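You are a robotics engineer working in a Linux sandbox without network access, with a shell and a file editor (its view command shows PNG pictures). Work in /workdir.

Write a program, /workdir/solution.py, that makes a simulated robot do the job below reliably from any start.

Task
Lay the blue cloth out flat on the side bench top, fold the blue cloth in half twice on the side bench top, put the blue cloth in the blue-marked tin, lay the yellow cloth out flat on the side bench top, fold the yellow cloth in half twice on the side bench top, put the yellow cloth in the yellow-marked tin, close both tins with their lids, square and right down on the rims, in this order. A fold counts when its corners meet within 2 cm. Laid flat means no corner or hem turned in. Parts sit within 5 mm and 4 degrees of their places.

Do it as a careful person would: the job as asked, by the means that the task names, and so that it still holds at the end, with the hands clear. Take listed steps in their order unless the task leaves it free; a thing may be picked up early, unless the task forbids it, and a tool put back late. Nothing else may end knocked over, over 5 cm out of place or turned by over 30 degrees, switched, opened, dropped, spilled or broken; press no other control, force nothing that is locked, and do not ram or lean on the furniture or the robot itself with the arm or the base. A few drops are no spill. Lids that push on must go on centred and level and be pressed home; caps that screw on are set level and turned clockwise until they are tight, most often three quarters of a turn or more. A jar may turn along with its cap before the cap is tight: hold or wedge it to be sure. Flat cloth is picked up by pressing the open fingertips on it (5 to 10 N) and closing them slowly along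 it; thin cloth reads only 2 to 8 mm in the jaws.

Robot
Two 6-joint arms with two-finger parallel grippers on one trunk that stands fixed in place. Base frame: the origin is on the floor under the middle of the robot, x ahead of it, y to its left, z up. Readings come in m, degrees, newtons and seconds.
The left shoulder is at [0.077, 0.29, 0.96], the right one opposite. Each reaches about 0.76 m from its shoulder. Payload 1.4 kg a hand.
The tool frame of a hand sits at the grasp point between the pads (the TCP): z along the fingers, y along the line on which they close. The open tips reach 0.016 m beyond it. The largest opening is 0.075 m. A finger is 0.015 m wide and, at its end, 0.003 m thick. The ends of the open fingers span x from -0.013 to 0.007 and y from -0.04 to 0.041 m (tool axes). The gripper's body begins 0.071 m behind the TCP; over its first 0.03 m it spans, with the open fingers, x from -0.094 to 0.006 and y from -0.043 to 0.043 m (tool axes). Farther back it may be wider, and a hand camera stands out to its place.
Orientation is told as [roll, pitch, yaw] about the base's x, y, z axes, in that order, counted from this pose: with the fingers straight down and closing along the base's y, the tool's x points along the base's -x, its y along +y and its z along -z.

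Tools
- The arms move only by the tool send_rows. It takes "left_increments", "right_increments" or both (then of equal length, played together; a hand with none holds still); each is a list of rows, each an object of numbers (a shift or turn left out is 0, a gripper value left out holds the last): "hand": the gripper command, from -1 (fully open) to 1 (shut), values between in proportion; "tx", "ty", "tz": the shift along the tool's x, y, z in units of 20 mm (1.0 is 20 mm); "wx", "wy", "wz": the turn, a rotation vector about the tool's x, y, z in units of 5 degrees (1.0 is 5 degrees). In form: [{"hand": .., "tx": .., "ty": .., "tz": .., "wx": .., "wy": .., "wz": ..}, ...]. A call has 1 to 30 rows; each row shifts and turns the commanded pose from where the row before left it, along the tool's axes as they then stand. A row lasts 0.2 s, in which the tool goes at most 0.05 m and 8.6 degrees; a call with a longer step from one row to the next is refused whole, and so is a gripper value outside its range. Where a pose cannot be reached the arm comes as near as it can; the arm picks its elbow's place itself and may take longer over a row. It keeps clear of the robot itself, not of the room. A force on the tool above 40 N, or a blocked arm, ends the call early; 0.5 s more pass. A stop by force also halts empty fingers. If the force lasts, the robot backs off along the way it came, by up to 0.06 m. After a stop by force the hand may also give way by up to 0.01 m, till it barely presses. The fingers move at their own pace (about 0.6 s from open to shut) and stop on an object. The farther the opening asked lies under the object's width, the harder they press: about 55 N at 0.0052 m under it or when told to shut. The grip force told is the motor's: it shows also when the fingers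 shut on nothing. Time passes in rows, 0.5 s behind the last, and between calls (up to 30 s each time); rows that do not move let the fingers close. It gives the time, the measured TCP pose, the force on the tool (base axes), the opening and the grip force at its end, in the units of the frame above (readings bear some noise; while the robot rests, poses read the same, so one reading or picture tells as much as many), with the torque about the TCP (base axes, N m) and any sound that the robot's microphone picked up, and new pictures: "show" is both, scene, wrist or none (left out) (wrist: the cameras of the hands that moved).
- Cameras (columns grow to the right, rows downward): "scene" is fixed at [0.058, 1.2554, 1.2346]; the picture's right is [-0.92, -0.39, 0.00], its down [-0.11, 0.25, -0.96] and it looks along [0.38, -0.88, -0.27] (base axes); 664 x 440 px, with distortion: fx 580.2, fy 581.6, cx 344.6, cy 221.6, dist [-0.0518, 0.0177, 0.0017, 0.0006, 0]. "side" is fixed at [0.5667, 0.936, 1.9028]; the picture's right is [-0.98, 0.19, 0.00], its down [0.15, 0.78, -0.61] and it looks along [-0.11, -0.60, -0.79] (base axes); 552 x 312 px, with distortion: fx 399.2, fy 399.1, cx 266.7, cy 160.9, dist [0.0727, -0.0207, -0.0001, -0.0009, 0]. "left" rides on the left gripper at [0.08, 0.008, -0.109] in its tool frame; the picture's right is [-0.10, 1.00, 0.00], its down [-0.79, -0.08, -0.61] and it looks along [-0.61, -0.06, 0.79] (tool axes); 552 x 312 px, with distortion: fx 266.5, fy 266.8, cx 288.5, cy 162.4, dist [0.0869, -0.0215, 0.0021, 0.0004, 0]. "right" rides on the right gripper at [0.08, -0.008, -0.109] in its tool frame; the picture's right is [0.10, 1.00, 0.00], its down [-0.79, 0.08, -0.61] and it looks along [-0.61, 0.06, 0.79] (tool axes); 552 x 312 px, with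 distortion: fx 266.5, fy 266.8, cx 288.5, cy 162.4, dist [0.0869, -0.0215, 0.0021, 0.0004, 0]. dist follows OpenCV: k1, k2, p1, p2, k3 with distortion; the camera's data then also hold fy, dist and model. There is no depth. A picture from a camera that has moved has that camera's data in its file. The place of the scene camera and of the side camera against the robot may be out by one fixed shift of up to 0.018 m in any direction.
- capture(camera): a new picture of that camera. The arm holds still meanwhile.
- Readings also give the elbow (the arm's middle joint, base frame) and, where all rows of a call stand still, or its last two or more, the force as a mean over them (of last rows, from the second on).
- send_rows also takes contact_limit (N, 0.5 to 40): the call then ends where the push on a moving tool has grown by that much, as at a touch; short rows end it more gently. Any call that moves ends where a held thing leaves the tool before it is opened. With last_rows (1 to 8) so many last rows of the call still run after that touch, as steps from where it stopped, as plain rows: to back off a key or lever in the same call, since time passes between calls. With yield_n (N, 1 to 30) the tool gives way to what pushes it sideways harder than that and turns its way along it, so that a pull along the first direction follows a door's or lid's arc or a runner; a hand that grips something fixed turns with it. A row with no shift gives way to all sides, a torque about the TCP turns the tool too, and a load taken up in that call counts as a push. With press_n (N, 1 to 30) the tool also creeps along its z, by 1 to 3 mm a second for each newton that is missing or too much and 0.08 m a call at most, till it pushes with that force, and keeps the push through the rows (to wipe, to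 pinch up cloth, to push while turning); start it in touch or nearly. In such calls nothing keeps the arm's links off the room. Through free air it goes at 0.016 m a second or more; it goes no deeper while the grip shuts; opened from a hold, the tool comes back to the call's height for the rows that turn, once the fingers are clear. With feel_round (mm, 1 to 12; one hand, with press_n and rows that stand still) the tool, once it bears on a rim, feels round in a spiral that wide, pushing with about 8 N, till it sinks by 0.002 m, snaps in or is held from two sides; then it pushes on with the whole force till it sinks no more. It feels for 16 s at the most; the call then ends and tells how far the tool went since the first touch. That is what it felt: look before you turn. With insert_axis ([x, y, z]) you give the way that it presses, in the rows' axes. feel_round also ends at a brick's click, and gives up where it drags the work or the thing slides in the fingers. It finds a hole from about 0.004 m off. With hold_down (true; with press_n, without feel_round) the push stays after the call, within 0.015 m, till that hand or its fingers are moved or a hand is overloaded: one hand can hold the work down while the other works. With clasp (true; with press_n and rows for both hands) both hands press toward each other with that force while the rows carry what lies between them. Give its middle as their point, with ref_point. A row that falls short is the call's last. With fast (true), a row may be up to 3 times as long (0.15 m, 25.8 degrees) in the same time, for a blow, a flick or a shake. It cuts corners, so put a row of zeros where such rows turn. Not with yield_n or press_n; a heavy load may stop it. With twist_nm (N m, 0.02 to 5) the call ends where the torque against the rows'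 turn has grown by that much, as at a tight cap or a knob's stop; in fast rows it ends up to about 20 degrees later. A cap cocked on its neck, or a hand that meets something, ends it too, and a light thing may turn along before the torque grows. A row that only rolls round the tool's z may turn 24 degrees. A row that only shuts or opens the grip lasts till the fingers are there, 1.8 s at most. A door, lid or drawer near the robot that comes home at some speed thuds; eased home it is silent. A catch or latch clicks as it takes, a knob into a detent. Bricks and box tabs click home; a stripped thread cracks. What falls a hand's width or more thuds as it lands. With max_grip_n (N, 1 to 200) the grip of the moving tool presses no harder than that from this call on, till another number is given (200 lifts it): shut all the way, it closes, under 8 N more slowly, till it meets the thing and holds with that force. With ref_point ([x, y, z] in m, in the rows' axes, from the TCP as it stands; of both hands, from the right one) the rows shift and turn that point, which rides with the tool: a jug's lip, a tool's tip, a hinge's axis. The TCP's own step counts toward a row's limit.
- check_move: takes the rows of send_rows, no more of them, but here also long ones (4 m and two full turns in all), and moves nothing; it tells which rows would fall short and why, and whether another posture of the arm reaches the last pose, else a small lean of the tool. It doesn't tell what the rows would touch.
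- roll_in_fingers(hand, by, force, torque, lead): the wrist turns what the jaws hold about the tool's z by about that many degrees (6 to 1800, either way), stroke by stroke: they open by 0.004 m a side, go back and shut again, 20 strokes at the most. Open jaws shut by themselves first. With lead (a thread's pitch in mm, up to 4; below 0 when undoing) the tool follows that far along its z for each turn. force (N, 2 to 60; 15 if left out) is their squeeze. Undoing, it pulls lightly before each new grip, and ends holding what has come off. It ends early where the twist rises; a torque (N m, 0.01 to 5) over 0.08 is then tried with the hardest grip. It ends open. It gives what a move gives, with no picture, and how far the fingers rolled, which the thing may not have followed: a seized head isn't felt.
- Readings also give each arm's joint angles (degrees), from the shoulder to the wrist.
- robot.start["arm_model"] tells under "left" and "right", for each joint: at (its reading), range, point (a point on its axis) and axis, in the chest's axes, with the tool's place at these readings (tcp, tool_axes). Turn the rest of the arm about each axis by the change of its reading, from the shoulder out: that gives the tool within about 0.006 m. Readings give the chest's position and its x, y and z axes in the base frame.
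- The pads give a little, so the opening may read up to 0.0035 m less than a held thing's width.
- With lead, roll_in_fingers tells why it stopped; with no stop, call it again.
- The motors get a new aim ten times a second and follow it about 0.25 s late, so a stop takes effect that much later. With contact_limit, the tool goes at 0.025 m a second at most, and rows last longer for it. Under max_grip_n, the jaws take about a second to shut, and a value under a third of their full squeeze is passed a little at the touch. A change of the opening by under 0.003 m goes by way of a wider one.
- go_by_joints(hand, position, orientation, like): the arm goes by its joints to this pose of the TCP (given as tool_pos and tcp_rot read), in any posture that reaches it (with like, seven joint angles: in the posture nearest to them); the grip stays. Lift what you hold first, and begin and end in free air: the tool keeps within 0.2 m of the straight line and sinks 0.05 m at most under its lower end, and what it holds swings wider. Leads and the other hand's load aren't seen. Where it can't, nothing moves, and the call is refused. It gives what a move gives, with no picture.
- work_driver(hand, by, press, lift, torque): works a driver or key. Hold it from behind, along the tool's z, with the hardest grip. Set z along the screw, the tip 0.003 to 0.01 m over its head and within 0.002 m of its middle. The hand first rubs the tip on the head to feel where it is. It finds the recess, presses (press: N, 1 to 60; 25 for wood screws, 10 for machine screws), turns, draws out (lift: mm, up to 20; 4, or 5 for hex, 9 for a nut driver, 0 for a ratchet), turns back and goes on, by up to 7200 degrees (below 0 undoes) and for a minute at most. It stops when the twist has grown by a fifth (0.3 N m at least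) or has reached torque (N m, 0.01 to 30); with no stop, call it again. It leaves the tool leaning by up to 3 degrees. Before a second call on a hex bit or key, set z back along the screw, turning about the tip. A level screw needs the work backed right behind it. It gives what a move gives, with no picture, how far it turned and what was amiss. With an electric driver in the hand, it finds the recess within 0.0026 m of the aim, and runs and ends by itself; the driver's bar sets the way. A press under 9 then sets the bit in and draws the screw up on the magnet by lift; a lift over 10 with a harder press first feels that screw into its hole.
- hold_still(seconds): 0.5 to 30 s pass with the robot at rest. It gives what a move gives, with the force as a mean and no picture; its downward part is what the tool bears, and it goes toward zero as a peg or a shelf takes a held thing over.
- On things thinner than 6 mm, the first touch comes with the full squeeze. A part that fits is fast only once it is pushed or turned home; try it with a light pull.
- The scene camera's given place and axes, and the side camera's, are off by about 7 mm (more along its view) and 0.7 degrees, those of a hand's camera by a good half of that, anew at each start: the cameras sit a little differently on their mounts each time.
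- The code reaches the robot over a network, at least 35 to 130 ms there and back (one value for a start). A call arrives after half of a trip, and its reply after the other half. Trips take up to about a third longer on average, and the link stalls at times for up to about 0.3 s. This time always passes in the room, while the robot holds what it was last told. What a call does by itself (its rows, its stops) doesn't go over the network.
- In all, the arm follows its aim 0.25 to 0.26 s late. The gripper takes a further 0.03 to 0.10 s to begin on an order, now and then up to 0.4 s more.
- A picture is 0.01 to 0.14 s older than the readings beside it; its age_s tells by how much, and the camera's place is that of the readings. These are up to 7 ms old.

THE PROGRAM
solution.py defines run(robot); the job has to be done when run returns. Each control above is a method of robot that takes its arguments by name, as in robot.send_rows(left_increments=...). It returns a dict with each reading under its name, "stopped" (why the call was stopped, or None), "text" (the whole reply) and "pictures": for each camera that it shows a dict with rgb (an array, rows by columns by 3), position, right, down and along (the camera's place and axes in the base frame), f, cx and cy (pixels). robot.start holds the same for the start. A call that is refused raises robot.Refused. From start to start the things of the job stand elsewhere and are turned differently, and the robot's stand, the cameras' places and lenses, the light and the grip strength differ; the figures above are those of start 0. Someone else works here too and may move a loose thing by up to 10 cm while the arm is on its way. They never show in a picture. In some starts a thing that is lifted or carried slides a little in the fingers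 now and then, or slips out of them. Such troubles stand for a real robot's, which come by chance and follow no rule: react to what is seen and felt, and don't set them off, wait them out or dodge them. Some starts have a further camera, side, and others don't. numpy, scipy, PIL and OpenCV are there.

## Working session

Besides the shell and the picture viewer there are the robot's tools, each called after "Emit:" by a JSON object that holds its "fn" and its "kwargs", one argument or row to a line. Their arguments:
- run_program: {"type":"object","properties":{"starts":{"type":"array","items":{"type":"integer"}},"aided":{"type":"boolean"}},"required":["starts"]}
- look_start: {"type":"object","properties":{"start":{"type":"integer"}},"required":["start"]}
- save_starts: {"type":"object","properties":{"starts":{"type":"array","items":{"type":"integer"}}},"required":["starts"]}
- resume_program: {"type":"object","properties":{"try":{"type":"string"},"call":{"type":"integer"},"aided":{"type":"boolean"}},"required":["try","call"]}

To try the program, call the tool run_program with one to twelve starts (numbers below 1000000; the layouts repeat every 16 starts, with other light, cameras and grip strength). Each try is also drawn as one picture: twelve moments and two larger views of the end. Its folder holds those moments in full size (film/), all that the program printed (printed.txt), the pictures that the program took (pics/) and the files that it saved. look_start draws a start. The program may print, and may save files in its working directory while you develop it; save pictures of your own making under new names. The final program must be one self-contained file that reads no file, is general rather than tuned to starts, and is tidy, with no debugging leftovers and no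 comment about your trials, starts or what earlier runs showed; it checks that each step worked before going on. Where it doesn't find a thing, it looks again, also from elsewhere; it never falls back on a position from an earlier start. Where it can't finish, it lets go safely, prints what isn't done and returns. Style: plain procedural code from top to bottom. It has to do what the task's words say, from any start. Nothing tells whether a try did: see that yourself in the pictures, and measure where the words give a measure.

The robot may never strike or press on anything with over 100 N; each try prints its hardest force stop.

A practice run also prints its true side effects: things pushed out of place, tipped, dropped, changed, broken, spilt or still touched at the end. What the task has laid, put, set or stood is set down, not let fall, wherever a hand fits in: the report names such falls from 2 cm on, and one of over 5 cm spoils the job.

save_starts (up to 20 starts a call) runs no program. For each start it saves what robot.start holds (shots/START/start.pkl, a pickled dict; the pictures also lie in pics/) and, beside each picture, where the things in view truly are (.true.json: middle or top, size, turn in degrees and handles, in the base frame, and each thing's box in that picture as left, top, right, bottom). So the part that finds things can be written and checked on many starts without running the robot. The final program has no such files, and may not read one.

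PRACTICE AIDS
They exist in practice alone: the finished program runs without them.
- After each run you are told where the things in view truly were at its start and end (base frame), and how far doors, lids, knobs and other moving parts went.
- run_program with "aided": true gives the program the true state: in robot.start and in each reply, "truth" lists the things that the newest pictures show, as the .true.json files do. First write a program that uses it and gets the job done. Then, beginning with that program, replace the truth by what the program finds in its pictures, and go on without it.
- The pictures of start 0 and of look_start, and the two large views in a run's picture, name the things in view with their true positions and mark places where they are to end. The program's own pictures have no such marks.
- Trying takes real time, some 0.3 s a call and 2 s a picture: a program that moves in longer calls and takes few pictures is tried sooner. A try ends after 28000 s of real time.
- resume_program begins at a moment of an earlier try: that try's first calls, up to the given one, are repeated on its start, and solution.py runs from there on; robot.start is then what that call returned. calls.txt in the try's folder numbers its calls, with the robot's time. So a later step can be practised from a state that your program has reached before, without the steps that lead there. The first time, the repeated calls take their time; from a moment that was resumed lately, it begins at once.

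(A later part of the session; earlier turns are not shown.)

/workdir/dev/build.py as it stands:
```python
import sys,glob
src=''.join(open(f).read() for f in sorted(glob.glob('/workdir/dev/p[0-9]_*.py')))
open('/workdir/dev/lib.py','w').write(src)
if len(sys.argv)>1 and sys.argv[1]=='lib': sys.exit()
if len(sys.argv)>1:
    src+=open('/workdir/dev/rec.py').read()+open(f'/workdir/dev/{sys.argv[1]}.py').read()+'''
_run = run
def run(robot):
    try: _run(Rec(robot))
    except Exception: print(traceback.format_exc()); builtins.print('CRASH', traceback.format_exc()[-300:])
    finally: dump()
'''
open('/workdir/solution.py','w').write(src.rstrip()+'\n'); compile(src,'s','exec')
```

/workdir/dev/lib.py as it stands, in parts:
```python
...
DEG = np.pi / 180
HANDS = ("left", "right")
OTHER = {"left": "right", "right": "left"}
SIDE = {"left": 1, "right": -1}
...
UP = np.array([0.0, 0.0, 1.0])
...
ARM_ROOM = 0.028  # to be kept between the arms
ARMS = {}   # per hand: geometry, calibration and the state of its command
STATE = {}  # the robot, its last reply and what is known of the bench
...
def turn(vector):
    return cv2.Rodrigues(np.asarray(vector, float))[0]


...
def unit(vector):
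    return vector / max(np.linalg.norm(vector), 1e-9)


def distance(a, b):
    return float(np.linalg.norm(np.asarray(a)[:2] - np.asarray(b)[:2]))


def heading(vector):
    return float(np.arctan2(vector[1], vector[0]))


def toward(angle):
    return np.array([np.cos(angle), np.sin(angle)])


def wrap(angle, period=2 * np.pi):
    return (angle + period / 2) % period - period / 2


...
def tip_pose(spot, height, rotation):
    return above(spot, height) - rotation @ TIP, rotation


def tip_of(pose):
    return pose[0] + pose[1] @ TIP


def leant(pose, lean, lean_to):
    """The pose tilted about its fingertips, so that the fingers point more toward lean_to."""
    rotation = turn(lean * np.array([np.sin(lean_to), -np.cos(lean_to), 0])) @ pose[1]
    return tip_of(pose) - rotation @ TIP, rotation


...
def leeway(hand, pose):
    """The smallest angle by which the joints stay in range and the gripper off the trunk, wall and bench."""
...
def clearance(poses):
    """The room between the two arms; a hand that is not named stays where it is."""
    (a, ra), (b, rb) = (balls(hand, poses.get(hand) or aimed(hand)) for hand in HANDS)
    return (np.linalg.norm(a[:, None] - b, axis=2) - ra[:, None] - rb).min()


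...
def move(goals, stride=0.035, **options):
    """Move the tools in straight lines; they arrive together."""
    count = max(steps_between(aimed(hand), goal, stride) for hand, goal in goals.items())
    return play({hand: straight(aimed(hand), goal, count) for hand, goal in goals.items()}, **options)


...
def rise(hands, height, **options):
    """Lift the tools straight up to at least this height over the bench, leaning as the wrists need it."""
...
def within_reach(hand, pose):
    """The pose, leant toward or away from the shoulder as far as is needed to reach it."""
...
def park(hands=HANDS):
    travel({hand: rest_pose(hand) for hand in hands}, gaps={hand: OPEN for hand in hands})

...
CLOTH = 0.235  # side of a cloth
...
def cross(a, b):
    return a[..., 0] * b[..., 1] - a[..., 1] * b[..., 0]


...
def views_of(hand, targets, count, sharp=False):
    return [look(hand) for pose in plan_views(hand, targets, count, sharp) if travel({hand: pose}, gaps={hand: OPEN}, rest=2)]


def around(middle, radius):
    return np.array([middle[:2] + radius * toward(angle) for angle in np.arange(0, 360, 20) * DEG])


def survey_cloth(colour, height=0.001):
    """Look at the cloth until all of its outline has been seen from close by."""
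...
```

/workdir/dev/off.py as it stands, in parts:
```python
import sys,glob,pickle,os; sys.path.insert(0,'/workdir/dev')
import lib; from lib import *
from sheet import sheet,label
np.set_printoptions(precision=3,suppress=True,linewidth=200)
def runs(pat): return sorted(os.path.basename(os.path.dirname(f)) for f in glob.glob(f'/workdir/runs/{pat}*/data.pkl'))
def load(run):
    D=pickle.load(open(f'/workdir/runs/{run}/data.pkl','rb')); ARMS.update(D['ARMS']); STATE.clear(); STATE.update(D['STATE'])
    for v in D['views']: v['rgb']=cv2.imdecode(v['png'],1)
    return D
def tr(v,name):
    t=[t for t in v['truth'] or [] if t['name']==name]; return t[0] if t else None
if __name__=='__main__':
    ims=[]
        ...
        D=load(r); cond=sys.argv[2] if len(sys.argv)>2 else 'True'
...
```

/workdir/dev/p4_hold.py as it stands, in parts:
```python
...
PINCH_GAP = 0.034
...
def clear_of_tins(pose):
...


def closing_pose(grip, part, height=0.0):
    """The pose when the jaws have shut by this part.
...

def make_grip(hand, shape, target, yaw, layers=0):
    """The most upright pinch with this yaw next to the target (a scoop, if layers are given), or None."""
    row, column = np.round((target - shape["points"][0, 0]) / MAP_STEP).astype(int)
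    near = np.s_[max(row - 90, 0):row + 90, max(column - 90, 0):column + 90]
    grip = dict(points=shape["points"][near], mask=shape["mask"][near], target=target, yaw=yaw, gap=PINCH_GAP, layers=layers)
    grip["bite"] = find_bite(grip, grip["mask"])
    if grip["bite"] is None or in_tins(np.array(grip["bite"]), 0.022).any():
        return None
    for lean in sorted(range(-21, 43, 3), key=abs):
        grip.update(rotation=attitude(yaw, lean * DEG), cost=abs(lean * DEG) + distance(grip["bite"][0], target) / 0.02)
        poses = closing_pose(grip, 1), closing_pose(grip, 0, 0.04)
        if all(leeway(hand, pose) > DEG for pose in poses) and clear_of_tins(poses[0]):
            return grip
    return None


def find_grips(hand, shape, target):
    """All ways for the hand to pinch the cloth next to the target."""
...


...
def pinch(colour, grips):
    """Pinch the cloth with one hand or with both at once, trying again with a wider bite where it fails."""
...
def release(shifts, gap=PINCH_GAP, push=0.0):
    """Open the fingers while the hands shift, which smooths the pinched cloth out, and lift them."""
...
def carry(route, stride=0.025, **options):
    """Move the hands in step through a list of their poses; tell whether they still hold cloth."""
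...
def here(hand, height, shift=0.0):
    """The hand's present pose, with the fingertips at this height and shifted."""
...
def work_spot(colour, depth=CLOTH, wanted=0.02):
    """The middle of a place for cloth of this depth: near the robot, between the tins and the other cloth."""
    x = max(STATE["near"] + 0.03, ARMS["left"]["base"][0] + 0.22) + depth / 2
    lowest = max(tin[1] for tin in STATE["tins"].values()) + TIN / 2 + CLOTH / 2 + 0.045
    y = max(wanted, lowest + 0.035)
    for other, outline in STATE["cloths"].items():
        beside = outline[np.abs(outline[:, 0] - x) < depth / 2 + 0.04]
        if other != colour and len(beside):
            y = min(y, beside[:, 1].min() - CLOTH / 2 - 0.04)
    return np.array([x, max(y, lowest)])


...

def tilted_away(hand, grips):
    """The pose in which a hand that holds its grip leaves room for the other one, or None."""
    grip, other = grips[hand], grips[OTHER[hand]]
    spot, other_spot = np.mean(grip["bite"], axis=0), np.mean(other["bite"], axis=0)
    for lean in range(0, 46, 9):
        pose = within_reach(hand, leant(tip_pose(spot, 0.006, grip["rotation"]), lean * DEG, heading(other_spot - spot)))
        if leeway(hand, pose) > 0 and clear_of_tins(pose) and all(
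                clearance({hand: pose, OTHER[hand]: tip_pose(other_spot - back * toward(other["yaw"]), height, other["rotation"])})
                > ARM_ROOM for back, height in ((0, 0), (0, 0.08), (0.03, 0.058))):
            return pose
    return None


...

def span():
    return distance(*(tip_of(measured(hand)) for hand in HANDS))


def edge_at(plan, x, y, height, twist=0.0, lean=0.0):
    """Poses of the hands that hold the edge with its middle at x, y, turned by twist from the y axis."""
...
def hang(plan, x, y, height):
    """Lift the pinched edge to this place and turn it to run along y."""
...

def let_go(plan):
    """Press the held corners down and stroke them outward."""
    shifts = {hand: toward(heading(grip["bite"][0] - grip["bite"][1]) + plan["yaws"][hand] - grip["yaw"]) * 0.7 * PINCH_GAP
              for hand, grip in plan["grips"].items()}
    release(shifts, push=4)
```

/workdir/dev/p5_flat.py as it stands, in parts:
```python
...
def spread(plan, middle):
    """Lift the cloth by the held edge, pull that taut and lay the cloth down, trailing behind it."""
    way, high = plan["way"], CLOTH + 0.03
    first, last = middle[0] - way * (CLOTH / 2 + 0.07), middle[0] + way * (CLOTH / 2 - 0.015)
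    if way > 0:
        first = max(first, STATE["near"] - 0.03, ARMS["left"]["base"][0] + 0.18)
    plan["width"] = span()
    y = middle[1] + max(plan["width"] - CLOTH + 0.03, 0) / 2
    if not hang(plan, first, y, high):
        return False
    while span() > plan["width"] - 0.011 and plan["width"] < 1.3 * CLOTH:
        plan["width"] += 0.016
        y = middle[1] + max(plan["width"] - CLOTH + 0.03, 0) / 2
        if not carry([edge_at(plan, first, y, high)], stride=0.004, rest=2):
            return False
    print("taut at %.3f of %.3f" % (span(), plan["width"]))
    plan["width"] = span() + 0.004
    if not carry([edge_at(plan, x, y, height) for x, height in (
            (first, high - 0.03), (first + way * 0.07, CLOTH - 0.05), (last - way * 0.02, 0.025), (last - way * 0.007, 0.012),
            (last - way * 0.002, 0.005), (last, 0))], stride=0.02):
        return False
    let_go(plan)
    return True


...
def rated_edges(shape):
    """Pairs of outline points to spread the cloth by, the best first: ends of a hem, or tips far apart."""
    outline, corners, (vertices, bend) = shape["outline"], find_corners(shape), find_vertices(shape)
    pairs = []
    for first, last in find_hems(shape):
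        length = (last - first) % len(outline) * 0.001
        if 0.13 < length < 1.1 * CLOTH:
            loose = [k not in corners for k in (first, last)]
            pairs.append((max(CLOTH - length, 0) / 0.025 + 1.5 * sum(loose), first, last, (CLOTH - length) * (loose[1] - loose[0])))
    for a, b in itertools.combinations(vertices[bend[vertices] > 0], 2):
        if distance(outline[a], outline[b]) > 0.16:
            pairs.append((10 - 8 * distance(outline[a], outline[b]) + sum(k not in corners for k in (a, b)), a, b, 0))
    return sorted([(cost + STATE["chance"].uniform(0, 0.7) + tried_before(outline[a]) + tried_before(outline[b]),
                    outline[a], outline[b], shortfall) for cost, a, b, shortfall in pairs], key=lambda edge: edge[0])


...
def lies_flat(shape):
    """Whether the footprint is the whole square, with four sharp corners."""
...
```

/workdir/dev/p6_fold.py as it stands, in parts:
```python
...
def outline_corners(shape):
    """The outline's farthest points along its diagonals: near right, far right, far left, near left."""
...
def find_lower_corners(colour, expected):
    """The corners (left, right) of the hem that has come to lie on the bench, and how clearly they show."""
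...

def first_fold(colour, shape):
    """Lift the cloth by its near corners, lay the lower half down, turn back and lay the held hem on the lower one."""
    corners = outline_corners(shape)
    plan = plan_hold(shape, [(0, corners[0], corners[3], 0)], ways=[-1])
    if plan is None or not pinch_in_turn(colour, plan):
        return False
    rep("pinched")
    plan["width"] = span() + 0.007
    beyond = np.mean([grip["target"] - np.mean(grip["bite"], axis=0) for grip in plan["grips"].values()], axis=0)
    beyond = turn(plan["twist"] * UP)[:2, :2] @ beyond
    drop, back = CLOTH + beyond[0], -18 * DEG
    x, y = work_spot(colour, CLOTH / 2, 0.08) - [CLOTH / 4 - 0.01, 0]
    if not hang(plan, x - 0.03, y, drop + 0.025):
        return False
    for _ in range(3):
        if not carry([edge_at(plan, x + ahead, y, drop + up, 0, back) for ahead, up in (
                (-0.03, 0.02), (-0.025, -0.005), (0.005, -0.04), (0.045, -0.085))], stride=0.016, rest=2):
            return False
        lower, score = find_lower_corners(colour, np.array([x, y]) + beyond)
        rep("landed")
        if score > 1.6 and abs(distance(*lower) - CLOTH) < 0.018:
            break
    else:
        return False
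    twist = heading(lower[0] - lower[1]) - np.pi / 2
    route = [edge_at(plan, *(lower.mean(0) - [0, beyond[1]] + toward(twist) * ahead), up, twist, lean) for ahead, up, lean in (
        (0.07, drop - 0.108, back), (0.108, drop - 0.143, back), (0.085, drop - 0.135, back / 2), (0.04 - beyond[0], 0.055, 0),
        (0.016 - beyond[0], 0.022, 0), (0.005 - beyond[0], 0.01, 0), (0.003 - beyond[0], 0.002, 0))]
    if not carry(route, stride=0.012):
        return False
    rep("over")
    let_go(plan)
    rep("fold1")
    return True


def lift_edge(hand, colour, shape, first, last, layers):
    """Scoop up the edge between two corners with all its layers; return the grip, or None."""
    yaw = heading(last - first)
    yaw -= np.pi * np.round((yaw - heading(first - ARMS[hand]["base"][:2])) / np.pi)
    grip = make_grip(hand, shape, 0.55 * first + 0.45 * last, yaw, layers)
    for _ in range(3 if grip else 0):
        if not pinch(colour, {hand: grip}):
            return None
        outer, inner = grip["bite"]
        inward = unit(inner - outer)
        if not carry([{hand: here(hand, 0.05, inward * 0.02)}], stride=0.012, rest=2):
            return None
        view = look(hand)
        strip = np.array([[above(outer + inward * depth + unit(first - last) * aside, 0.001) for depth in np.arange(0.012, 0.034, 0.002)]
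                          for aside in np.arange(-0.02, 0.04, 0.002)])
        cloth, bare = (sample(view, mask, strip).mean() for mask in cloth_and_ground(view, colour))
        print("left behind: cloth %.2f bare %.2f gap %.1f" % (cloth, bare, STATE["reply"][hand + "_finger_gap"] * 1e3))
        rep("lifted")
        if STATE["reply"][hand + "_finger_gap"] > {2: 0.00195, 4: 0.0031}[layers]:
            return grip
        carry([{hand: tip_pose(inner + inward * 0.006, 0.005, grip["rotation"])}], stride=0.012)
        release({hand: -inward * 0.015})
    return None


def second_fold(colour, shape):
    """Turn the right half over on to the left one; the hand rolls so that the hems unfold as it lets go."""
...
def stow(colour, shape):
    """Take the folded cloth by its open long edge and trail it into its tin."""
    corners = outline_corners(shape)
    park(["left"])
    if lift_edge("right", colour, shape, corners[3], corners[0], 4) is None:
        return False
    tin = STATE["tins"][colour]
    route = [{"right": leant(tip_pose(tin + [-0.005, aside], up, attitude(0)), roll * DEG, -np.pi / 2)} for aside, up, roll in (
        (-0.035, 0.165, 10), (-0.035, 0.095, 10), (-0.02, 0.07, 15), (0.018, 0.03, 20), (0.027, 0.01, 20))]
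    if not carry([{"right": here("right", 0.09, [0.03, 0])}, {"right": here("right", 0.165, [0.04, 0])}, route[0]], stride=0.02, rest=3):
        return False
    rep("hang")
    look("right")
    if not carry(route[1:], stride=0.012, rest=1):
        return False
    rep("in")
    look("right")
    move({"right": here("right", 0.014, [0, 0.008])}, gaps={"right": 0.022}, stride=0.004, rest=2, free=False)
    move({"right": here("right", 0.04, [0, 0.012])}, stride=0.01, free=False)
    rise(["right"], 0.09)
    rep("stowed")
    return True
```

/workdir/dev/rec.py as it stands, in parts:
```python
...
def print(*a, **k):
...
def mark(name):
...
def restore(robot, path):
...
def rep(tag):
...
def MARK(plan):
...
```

View /workdir/view/a.png

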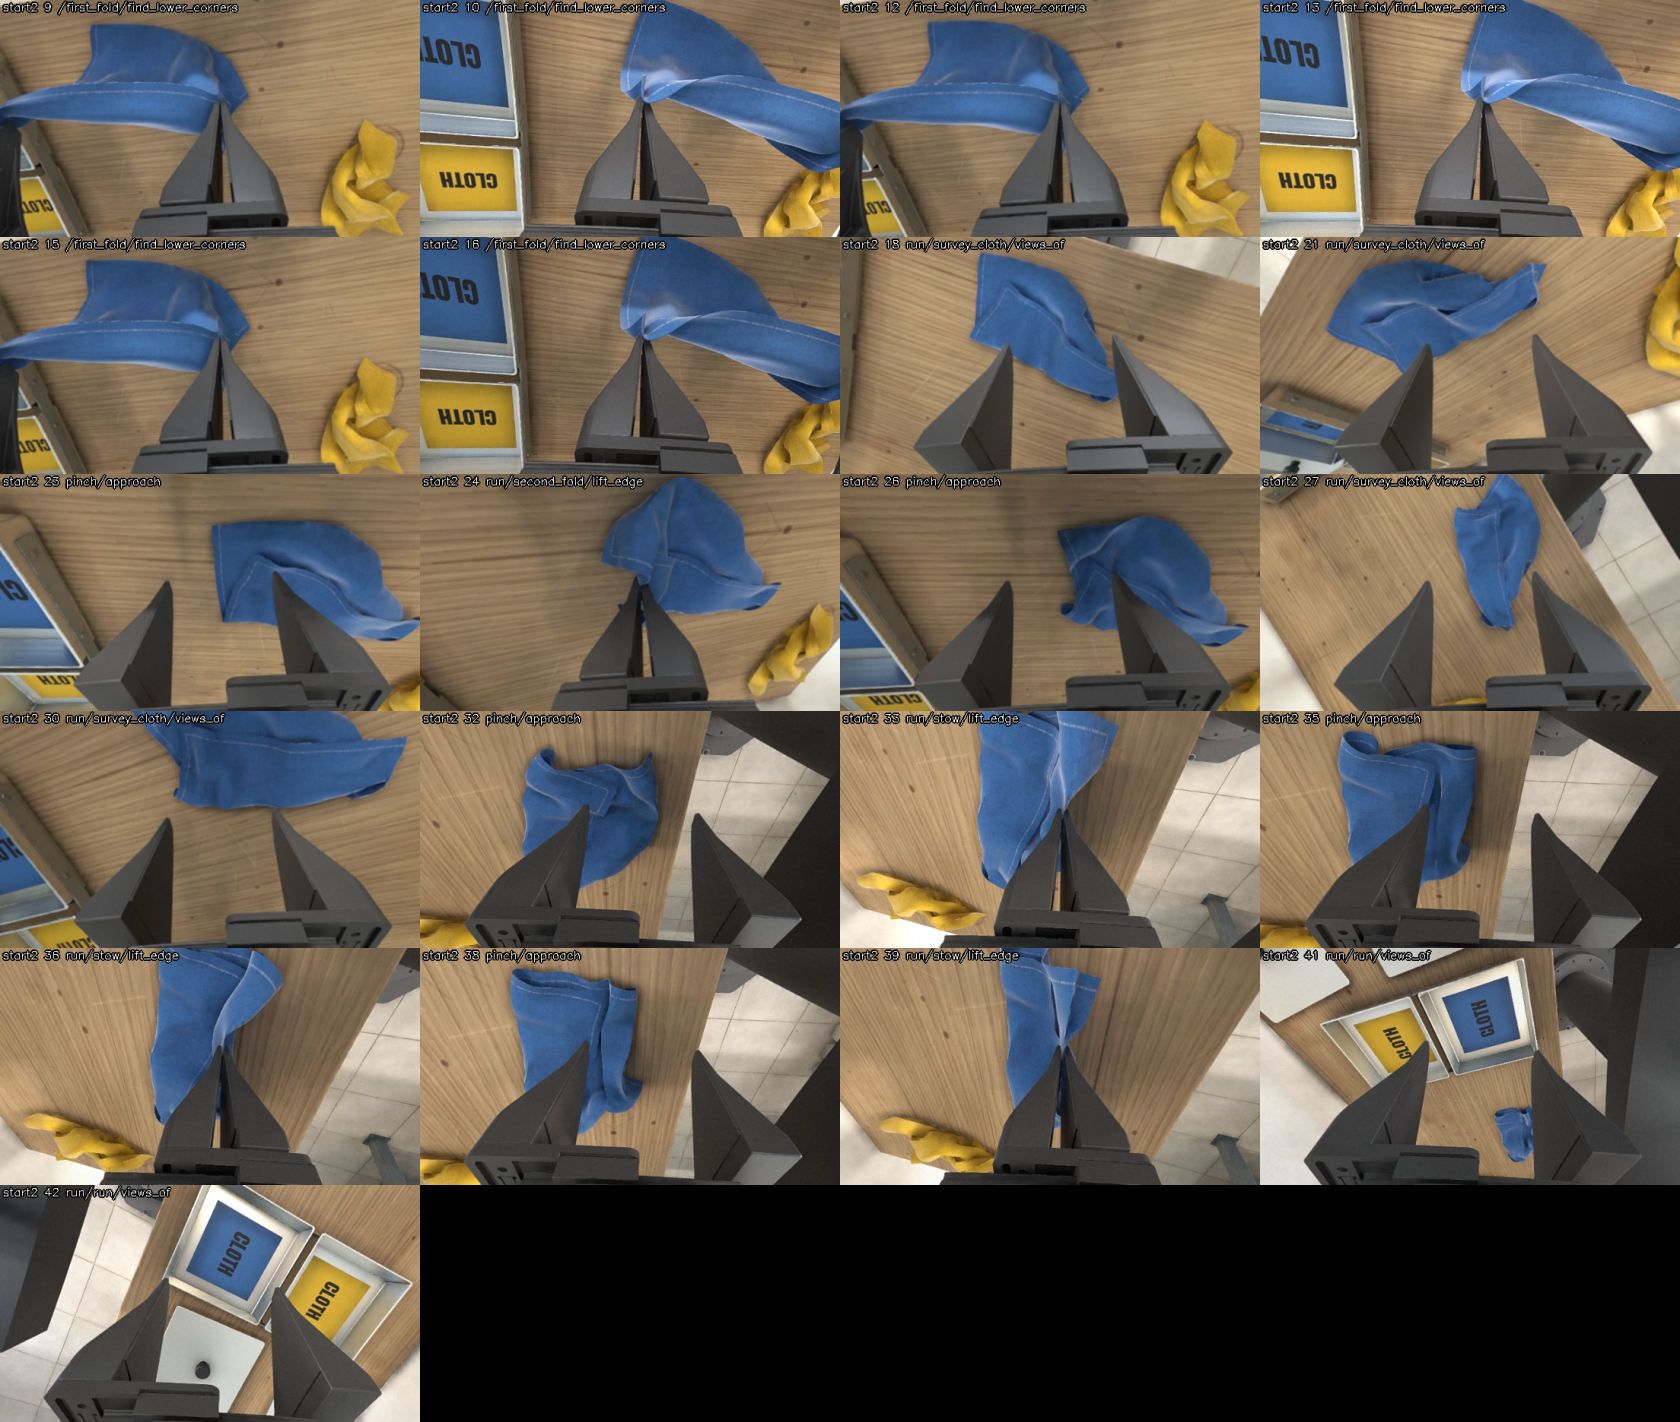

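```bash
cd /workdir
python3 - <<'E'
s=open('dev/p4_hold.py').read()
a=s.index('def tilted_away'); b=s.index('def span')
s=s[:a]+'''def jaws(grip):
    """Where the fingertips meet."""
    return tip_of(closing_pose(grip, 1))[:2]


def tilted_away(hand, grips):
    """The pose in which a hand that holds its grip leaves room for the other one, or None."""
    grip, other = grips[hand], grips[OTHER[hand]]
    for lean in range(0, 46, 6):
        pose = within_reach(hand, leant(closing_pose(grip, 1, 0.006), lean * DEG, heading(jaws(other) - jaws(grip))))
        if leeway(hand, pose) > 0 and clear_of_tins(pose) and all(
                clearance({hand: pose, OTHER[hand]: tip_pose(jaws(other) - back * toward(other["yaw"]), height, other["rotation"])})
                > ARM_ROOM for back, height in ((0, 0), (0, 0.08), (0.03, 0.058))):
            return pose
    return None


def hem_scoops(shape, ends, twist):
    """The pairs (none or one) of scoops across a hem near its ends; held so, the cloth hangs without waves."""
    pair = [make_grip(hand, shape, end + unit(other - end) * 0.02, -SIDE[hand] * np.pi / 2 - twist, 1, 9)
            for hand, end, other in zip(HANDS, ends, ends[::-1])]
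    return [pair] if all(pair) else []


def plan_hold(shape, edges, ways=(1, -1)):
    """The best grips on the two ends of one of the edges (cost, end, end, shortfall, whole hem?), or None.

    The edge is to be turned to run along y. Then the hands have the plan's yaws, and the
    edge faces along x (way +1) or against it (way -1).
    """
    options, known = [], {}
    for cost, first, last, shortfall, whole in edges:
        for ends, shift in (((first, last), shortfall / 2), ((last, first), -shortfall / 2)):
            twist = wrap(np.pi / 2 - heading(ends[0] - ends[1]))
            way = 1 if cross(ends[0] - ends[1], shape["middle"] - ends[1]) > 0 else -1
            if abs(twist) > 115 * DEG or way not in ways:
                continue
            keys = [(hand, *end) for hand, end in zip(HANDS, ends)]
            for key in set(keys) - set(known):
                known[key] = find_grips(key[0], shape, np.array(key[1:]))
            for pair in list(itertools.product(*(known[key] for key in keys))) + (hem_scoops(shape, ends, twist) if whole else []):
                wanted = np.array([grip["yaw"] + twist for grip in pair])
                yaws = wanted if pair[0]["layers"] else np.clip(wanted, -55 * DEG, 55 * DEG)
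                effort = -3 if pair[0]["layers"] else (2 * abs(wanted - yaws) + 0.3 * abs(yaws)).sum()
                options.append(dict(cost=cost + (effort + sum(grip["cost"] for grip in pair) + abs(twist)) / 2,
                                    grips=dict(zip(HANDS, pair)), yaws=dict(zip(HANDS, yaws)), way=way, twist=twist, shift=shift))
    for plan in sorted(options, key=lambda plan: plan["cost"])[:300]:
        for plan["first"] in HANDS:
            if tilted_away(plan["first"], plan["grips"]):
                return plan
    return None


def pinch_in_turn(colour, plan):
    grips, first = plan["grips"], plan["first"]
    return pinch(colour, {first: grips[first]}) and carry([{first: tilted_away(first, grips) or here(first, 0.006)}]) \\
        and pinch(colour, {OTHER[first]: grips[OTHER[first]]})


'''+s[b:]
s=s.replace('def make_grip(hand, shape, target, yaw, layers=0):','def make_grip(hand, shape, target, yaw, layers=0, least_lean=-21):').replace('sorted(range(-21, 43, 3), key=abs)','sorted(range(least_lean, 43, 3), key=abs)')
a=s.index('def let_go')
s=s[:a]+'''def slip_off(shifts):
    """Open the fingers just above the cloth, so that scooped hems unfold, and draw the hands outward and up."""
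    move({hand: here(hand, 0.014, shift * 0.3) for hand, shift in shifts.items()}, gaps={hand: 0.022 for hand in shifts},
         stride=0.004, rest=2, free=False)
    move({hand: within_reach(hand, here(hand, 0.035, shift * 0.7)) for hand, shift in shifts.items()}, stride=0.01, free=False)
    rise(shifts, 0.08)


def let_go(plan):
    """Leave the held corners flat: slip off scooped ones, press pinched ones down and stroke them outward."""
    ways = {hand: toward(heading(grip["bite"][0] - grip["bite"][1]) + plan["yaws"][hand] - grip["yaw"])
            for hand, grip in plan["grips"].items()}
    shifts = {hand: way * 0.7 * PINCH_GAP for hand, way in ways.items()}
    if plan["grips"]["left"]["layers"]:
        slip_off(shifts)
    else:
        carry([{hand: here(hand, 0) for hand in HANDS}], stride=0.004)
        release(shifts, push=4)
'''
open('dev/p4_hold.py','w').write(s)
s=open('dev/p5_flat.py').read()
s=s.replace('(CLOTH - length) * (loose[1] - loose[0])))','(CLOTH - length) * (loose[1] - loose[0]),\n                          distance(outline[first], outline[last]) > 0.21))').replace('a, b, 0))','a, b, 0, False))').replace('outline[a], outline[b], shortfall) for cost, a, b, shortfall in pairs','outline[a], outline[b], *rest) for cost, a, b, *rest in pairs')
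s=s.replace('''    if not carry([edge_at(plan, x, y, height) for x, height in (
            (first, high - 0.03), (first + way * 0.07, CLOTH - 0.05), (last - way * 0.02, 0.025), (last - way * 0.007, 0.012),
            (last - way * 0.002, 0.005), (last, 0))], stride=0.02):''','''    roll = -way * 25 * DEG * plan["grips"]["left"]["layers"]
    if not carry([edge_at(plan, x, y, height, 0, lean) for x, height, lean in (
            (first, high - 0.03, 0), (first + way * 0.07, CLOTH - 0.05, 0), (last - way * 0.02, 0.025, roll),
            (last - way * 0.007, 0.013, roll), (last, 0.008, roll))], stride=0.02):''')
open('dev/p5_flat.py','w').write(s)
s=open('dev/p6_fold.py').read()
a=s.index('def first_fold'); b=s.index('def lift_edge')
s=s[:a]+'''def first_fold(colour, shape):
    """Lift the cloth by its near hem, lay the lower half down, turn back and lay the held hem on the lower one."""
    corners = outline_corners(shape)
    plan = plan_hold(shape, [(0, corners[0], corners[3], 0, True)], ways=[-1])
    if plan is None or not pinch_in_turn(colour, plan):
        return False
    MARK(plan)
    return lay_doubled(colour, plan)


def lay_doubled(colour, plan):
    plan["width"] = max(span(), distance(*map(jaws, plan["grips"].values()))) + 0.004
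    beyond = turn(plan["twist"] * UP)[:2, :2] @ np.mean([grip["target"] - jaws(grip) for grip in plan["grips"].values()], axis=0)
    drop = CLOTH + beyond[0]
    x, y = work_spot(colour, CLOTH / 2, 0.08) - [CLOTH / 4 - 0.02, 0]
    if not hang(plan, x - 0.03, y, drop + 0.025):
        return False
    rep("hang")
    for _ in range(3):
        if not carry([edge_at(plan, x + ahead, y, drop + up) for ahead, up in (
                (-0.03, 0.02), (-0.025, -0.002), (0.005, -0.03), (0.06, -0.088))], stride=0.016, rest=2):
            return False
        lower, score = find_lower_corners(colour, np.array([x, y + beyond[1]]))
        rep("landed")
        if score > 1.6 and abs(distance(*lower) - CLOTH) < 0.018:
            break
    else:
        return False
    twist = heading(lower[0] - lower[1]) - np.pi / 2
    route = [edge_at(plan, *(lower.mean(0) - [0, beyond[1]] + toward(twist) * ahead), up, twist, lean * DEG) for ahead, up, lean in (
        (0.07, drop - 0.093, 0), (0.125, drop - 0.135, 0), (0.09, drop - 0.13, 15), (0.03 - beyond[0], 0.048, 30),
        (0.01 - beyond[0], 0.022, 30), (-beyond[0], 0.008, 30))]
    if not carry(route, stride=0.012):
        return False
    rep("over")
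    let_go(plan)
    rep("fold1")
    return True


'''+s[b:]
s=s.replace('''    move({"right": here("right", 0.014, [0, 0.008])}, gaps={"right": 0.022}, stride=0.004, rest=2, free=False)
    move({"right": here("right", 0.04, [0, 0.012])}, stride=0.01, free=False)
    rise(["right"], 0.09)
''','''    slip_off({"right": np.array([0, 0.02])})
''')
open('dev/p6_fold.py','w').write(s)
E
cat > dev/x_fold.py <<'E'

def run(robot):
    restore(robot,'011_start2/mark_185.pkl'); colour='blue'
    shape=survey_cloth(colour); rep('flat'); lies_flat(shape)
    if not first_fold(colour,shape): return
    park(['right']); STATE['shape']=shape=survey_cloth(colour); print(np.round(outline_corners(shape)*1e3).tolist()); mark('fold1')
    if not second_fold(colour,shape): return
    STATE['shape']=shape=survey_cloth(colour); print(np.round(outline_corners(shape)*1e3).tolist()); mark('fold2')
    print(stow(colour,shape)); views_of('right',around(STATE['tins'][colour],0.08),2)
E
python3 dev/build.py x_fold
```

```text
(no output)
```

Emit:
{"fn": "resume_program", "kwargs": {
  "try": "011_start2",
  "call": 185,
  "aided": true
}}

```text
start 2: the program ran to its end; ended at 398 s after 46 calls; force stops 0; side effects: blue polisher is still touched; picture: runs/034_start2/film.png
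truly, at the start (base frame, m): blue cloth middle [0.307, 0.226, 0.745], its own corners [[0.269, 0.335, 0.731], [0.321, 0.257, 0.731], [0.359, 0.08, 0.731], [0.24, 0.247, 0.733]], 42% lying open; side bench top top [0.484, -0.04, 0.73], turned -90.0 degrees; blue-marked tin top [0.354, -0.22, 0.733], turned -90.0 degrees; yellow cloth middle [0.537, 0.342, 0.744], its own corners [[0.426, 0.349, 0.731], [0.479, 0.336, 0.731], [0.64, 0.364, 0.731], [0.564, 0.425, 0.731]], 31% lying open; yellow-marked tin top [0.536, -0.22, 0.733], turned -90.0 degrees; square tin lid middle [0.396, -0.425, 0.747], turned -178.0 degrees; square tin lid middle [0.645, -0.42, 0.747], turned 7.0 degrees; strapped tin pair middle [0.445, -0.22, 0.75], turned -90.0 degrees
truly, at the end (base frame, m): blue cloth middle [0.337, 0.084, 0.776], its own corners [[0.288, 0.205, 0.734], [0.3, -0.018, 0.731], [0.367, -0.044, 0.863], [0.364, 0.192, 0.849]], 40% lying open; side bench top top [0.484, -0.04, 0.73], turned -90.0 degrees; blue-marked tin top [0.354, -0.22, 0.733], turned -90.0 degrees; yellow cloth middle [0.537, 0.342, 0.744], its own corners [[0.426, 0.349, 0.731], [0.479, 0.336, 0.731], [0.64, 0.364, 0.731], [0.564, 0.425, 0.731]], 31% lying open; yellow-marked tin top [0.536, -0.22, 0.733], turned -90.0 degrees; square tin lid middle [0.396, -0.425, 0.747], turned -178.0 degrees; square tin lid middle [0.645, -0.42, 0.747], turned 7.0 degrees; strapped tin pair middle [0.445, -0.22, 0.75], turned -90.0 degrees
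```

```bash
cd /workdir; R=$(ls runs | tail -1); dev/L $R . 200; ls runs/$R/*.pkl; python3 dev/off.py $R "cam!='scene' and i>6 and ('survey' not in tag or i%4==0)" 4 400
```

```text
== 034_start2
[11] flat top 18 [[484, 207, 3], [497, -32, 1], [263, -48, 1], [264, 180, 1]] 0.95 []
[11] flat? area 1.00 hem 0.91 corners 3 [231 236 238 235.] [11 8 3 11.]
[20] pinch left [0.27 0.15] yaw -89 lean 9 corner 3 off 26 F 28 gap 1.8
[29] pinch right [ 0.27 -0.03] yaw 91 lean 9 corner 2 off 22 F 17 gap 1.6
[31] pinched top 27 [[488, 199, 3], [486, -41, 1], [288, -48, 22], [287, 176, 1]] 0.85 [[289, 158, 5, 0.0018], [297, -28, 12, 0.0016]]
[34] hang top 246 [[253, 213, 19], [264, -11, 6], [266, -39, 242], [266, 194, 229]] 0.11 [[271, 175, 232, 0.0018], [271, -17, 230, 0.0016]]
[37] lower corners [[260.0, 190.0], [254.0, -12.0]] [1.84 1.94] expected [300 80.]
[38] landed top 137 [[282, 205, 4], [281, -9, 1], [358, -40, 132], [356, 195, 118]] 0.4 [[358, 176, 119, 0.0018], [359, -19, 119, 0.0016]]
[41] lower corners [[264.0, 193.0], [263.0, -20.0]] [1.85 1.95] expected [300 80.]
[42] landed top 137 [[280, 206, 4], [291, -15, 1], [361, -40, 132], [355, 194, 117]] 0.4 [[358, 176, 118, 0.0018], [362, -18, 119, 0.0016]]
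[45] lower corners [[263.0, 195.0], [263.0, -19.0]] [1.85 1.95] expected [300 80.]
[46] landed top 137 [[278, 208, 4], [291, -15, 1], [358, -41, 133], [355, 195, 119]] 0.4 [[358, 177, 121, 0.0018], [359, -19, 119, 0.0016]]
runs/034_start2/data.pkl
runs/034_start2/mark_217.pkl
```

View /workdir/view/a.png

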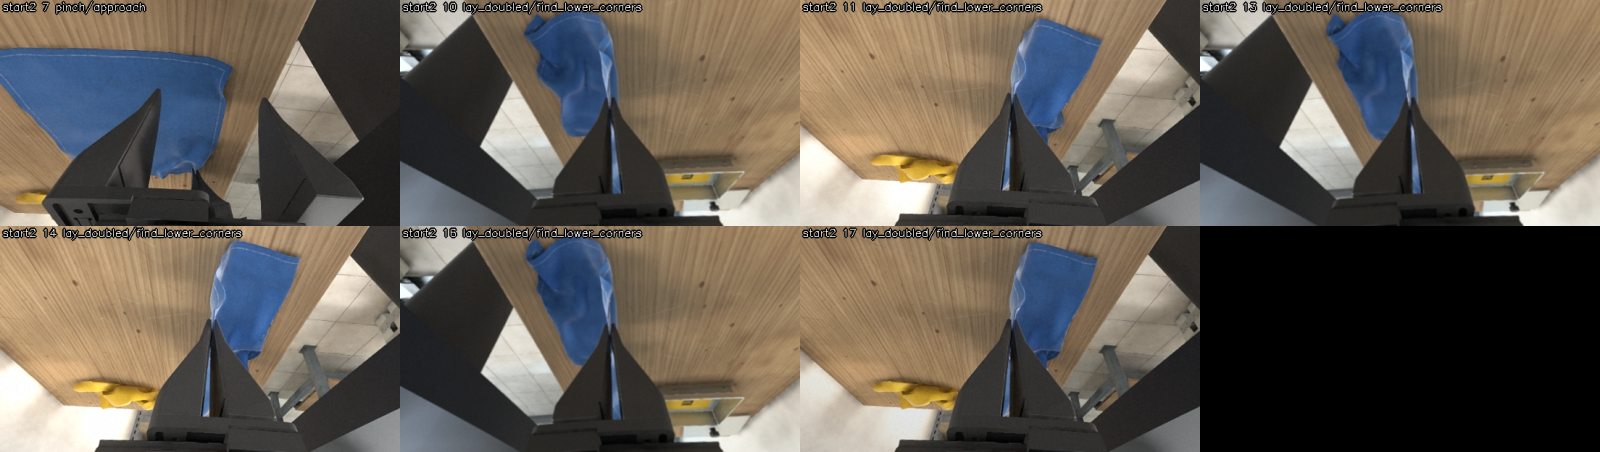

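```bash
cd /workdir
python3 - <<'E'
s=open('dev/p4_hold.py').read()
s=s.replace('x = max(STATE["near"] + 0.03, ARMS["left"]["base"][0] + 0.22) + depth / 2','x = max(STATE["near"] + 0.03 + depth / 2, ARMS["left"]["base"][0] + 0.335)')
open('dev/p4_hold.py','w').write(s)
s=open('dev/p6_fold.py').read()
a=s.index('    drop = CLOTH + beyond[0]'); b=s.index('    if not carry(route, stride=0.012):')
s=s[:a]+'''    x, y = work_spot(colour, CLOTH / 2, 0.08) - [CLOTH / 4, 0]
    if not hang(plan, x - 0.06, y, CLOTH + 0.015):
        return False
    rep("hang")
    for _ in range(3):
        if not carry([edge_at(plan, x + ahead, y, up) for ahead, up in (
                (-0.06, CLOTH + 0.01), (-0.05, 0.225), (0.0, 0.205), (0.04, 0.18), (0.09, 0.135))], stride=0.016, rest=2):
            return False
        lower, score = find_lower_corners(colour, np.array([x, y + beyond[1]]))
        rep("landed")
        if score > 1.6 and abs(distance(*lower) - CLOTH) < 0.025:
            break
    else:
        return False
    twist = heading(lower[0] - lower[1]) - np.pi / 2
    route = [edge_at(plan, *(lower.mean(0) - [0, beyond[1]] + toward(twist) * ahead), up, twist, lean * DEG) for ahead, up, lean in (
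        (0.105, 0.115, 0), (0.125, 0.085, 0), (0.09, 0.085, 15), (0.05, 0.052, 30), (0.03, 0.022, 30), (0.02, 0.008, 30))]
'''+s[b:]
open('dev/p6_fold.py','w').write(s)
E
cat > dev/x_fold.py <<'E'

def run(robot):
    restore(robot,'034_start2/mark_217.pkl'); colour='blue'
    if not lay_doubled(colour,STATE['plan']): return
    park(['right']); STATE['shape']=shape=survey_cloth(colour); print(np.round(outline_corners(shape)*1e3).tolist()); mark('fold1')
    if not second_fold(colour,shape): return
    STATE['shape']=shape=survey_cloth(colour); print(np.round(outline_corners(shape)*1e3).tolist()); mark('fold2')
    print(stow(colour,shape)); views_of('right',around(STATE['tins'][colour],0.08),2)
E
python3 dev/build.py x_fold
```

```text
(no output)
```

Emit:
{"fn": "resume_program", "kwargs": {
  "try": "034_start2",
  "call": 217,
  "aided": true
}}

```text
start 2: the program ran to its end; ended at 402 s after 14 calls; force stops 0; side effects: blue polisher is still touched; picture: runs/035_start2/film.png
truly, at the start (base frame, m): blue cloth middle [0.307, 0.226, 0.745], its own corners [[0.269, 0.335, 0.731], [0.321, 0.257, 0.731], [0.359, 0.08, 0.731], [0.24, 0.247, 0.733]], 42% lying open; side bench top top [0.484, -0.04, 0.73], turned -90.0 degrees; blue-marked tin top [0.354, -0.22, 0.733], turned -90.0 degrees; yellow cloth middle [0.537, 0.342, 0.744], its own corners [[0.426, 0.349, 0.731], [0.479, 0.336, 0.731], [0.64, 0.364, 0.731], [0.564, 0.425, 0.731]], 31% lying open; yellow-marked tin top [0.536, -0.22, 0.733], turned -90.0 degrees; square tin lid middle [0.396, -0.425, 0.747], turned -178.0 degrees; square tin lid middle [0.645, -0.42, 0.747], turned 7.0 degrees; strapped tin pair middle [0.445, -0.22, 0.75], turned -90.0 degrees
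truly, at the end (base frame, m): blue cloth middle [0.388, 0.085, 0.784], its own corners [[0.307, 0.218, 0.731], [0.296, -0.022, 0.736], [0.436, -0.041, 0.88], [0.43, 0.192, 0.863]], 56% lying open; side bench top top [0.484, -0.04, 0.73], turned -90.0 degrees; blue-marked tin top [0.354, -0.22, 0.733], turned -90.0 degrees; yellow cloth middle [0.537, 0.342, 0.744], its own corners [[0.426, 0.349, 0.731], [0.479, 0.336, 0.731], [0.64, 0.364, 0.731], [0.564, 0.425, 0.731]], 31% lying open; yellow-marked tin top [0.536, -0.22, 0.733], turned -90.0 degrees; square tin lid middle [0.396, -0.425, 0.747], turned -178.0 degrees; square tin lid middle [0.645, -0.42, 0.747], turned 7.0 degrees; strapped tin pair middle [0.445, -0.22, 0.75], turned -90.0 degrees
```

```bash
cd /workdir; R=$(ls runs | tail -1); dev/L $R . 200; ls runs/$R/*.pkl; python3 dev/off.py $R "cam!='scene' and ('survey' not in tag or i%3==0)" 4 400
```

```text
== 035_start2
[2] hang top 262 [[251, 208, 35], [272, -11, 22], [272, -39, 258], [273, 193, 246]] 0.11 [[278, 174, 248, 0.0018], [277, -17, 246, 0.0016]]
[5] lower corners [[299.0, 163.0], [290.0, -15.0]] [1.54 1.95] expected [336 80.]
[6] landed top 154 [[303, 221, 1], [293, -17, 5], [426, -38, 149], [420, 195, 133]] 0.53 [[423, 177, 133, 0.0018], [426, -16, 135, 0.0016]]
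[9] lower corners [[291.0, 170.0], [286.0, -21.0]] [1.53 1.93] expected [336 80.]
[10] landed top 154 [[293, 218, 1], [288, -22, 6], [424, -38, 150], [420, 193, 132]] 0.56 [[423, 175, 132, 0.0018], [425, -16, 135, 0.0016]]
[13] lower corners [[294.0, 168.0], [286.0, -18.0]] [1.54 1.91] expected [336 80.]
[14] landed top 154 [[297, 221, 1], [287, -19, 6], [427, -38, 150], [421, 195, 133]] 0.56 [[424, 177, 133, 0.0018], [427, -16, 136, 0.0016]]
runs/035_start2/data.pkl
```

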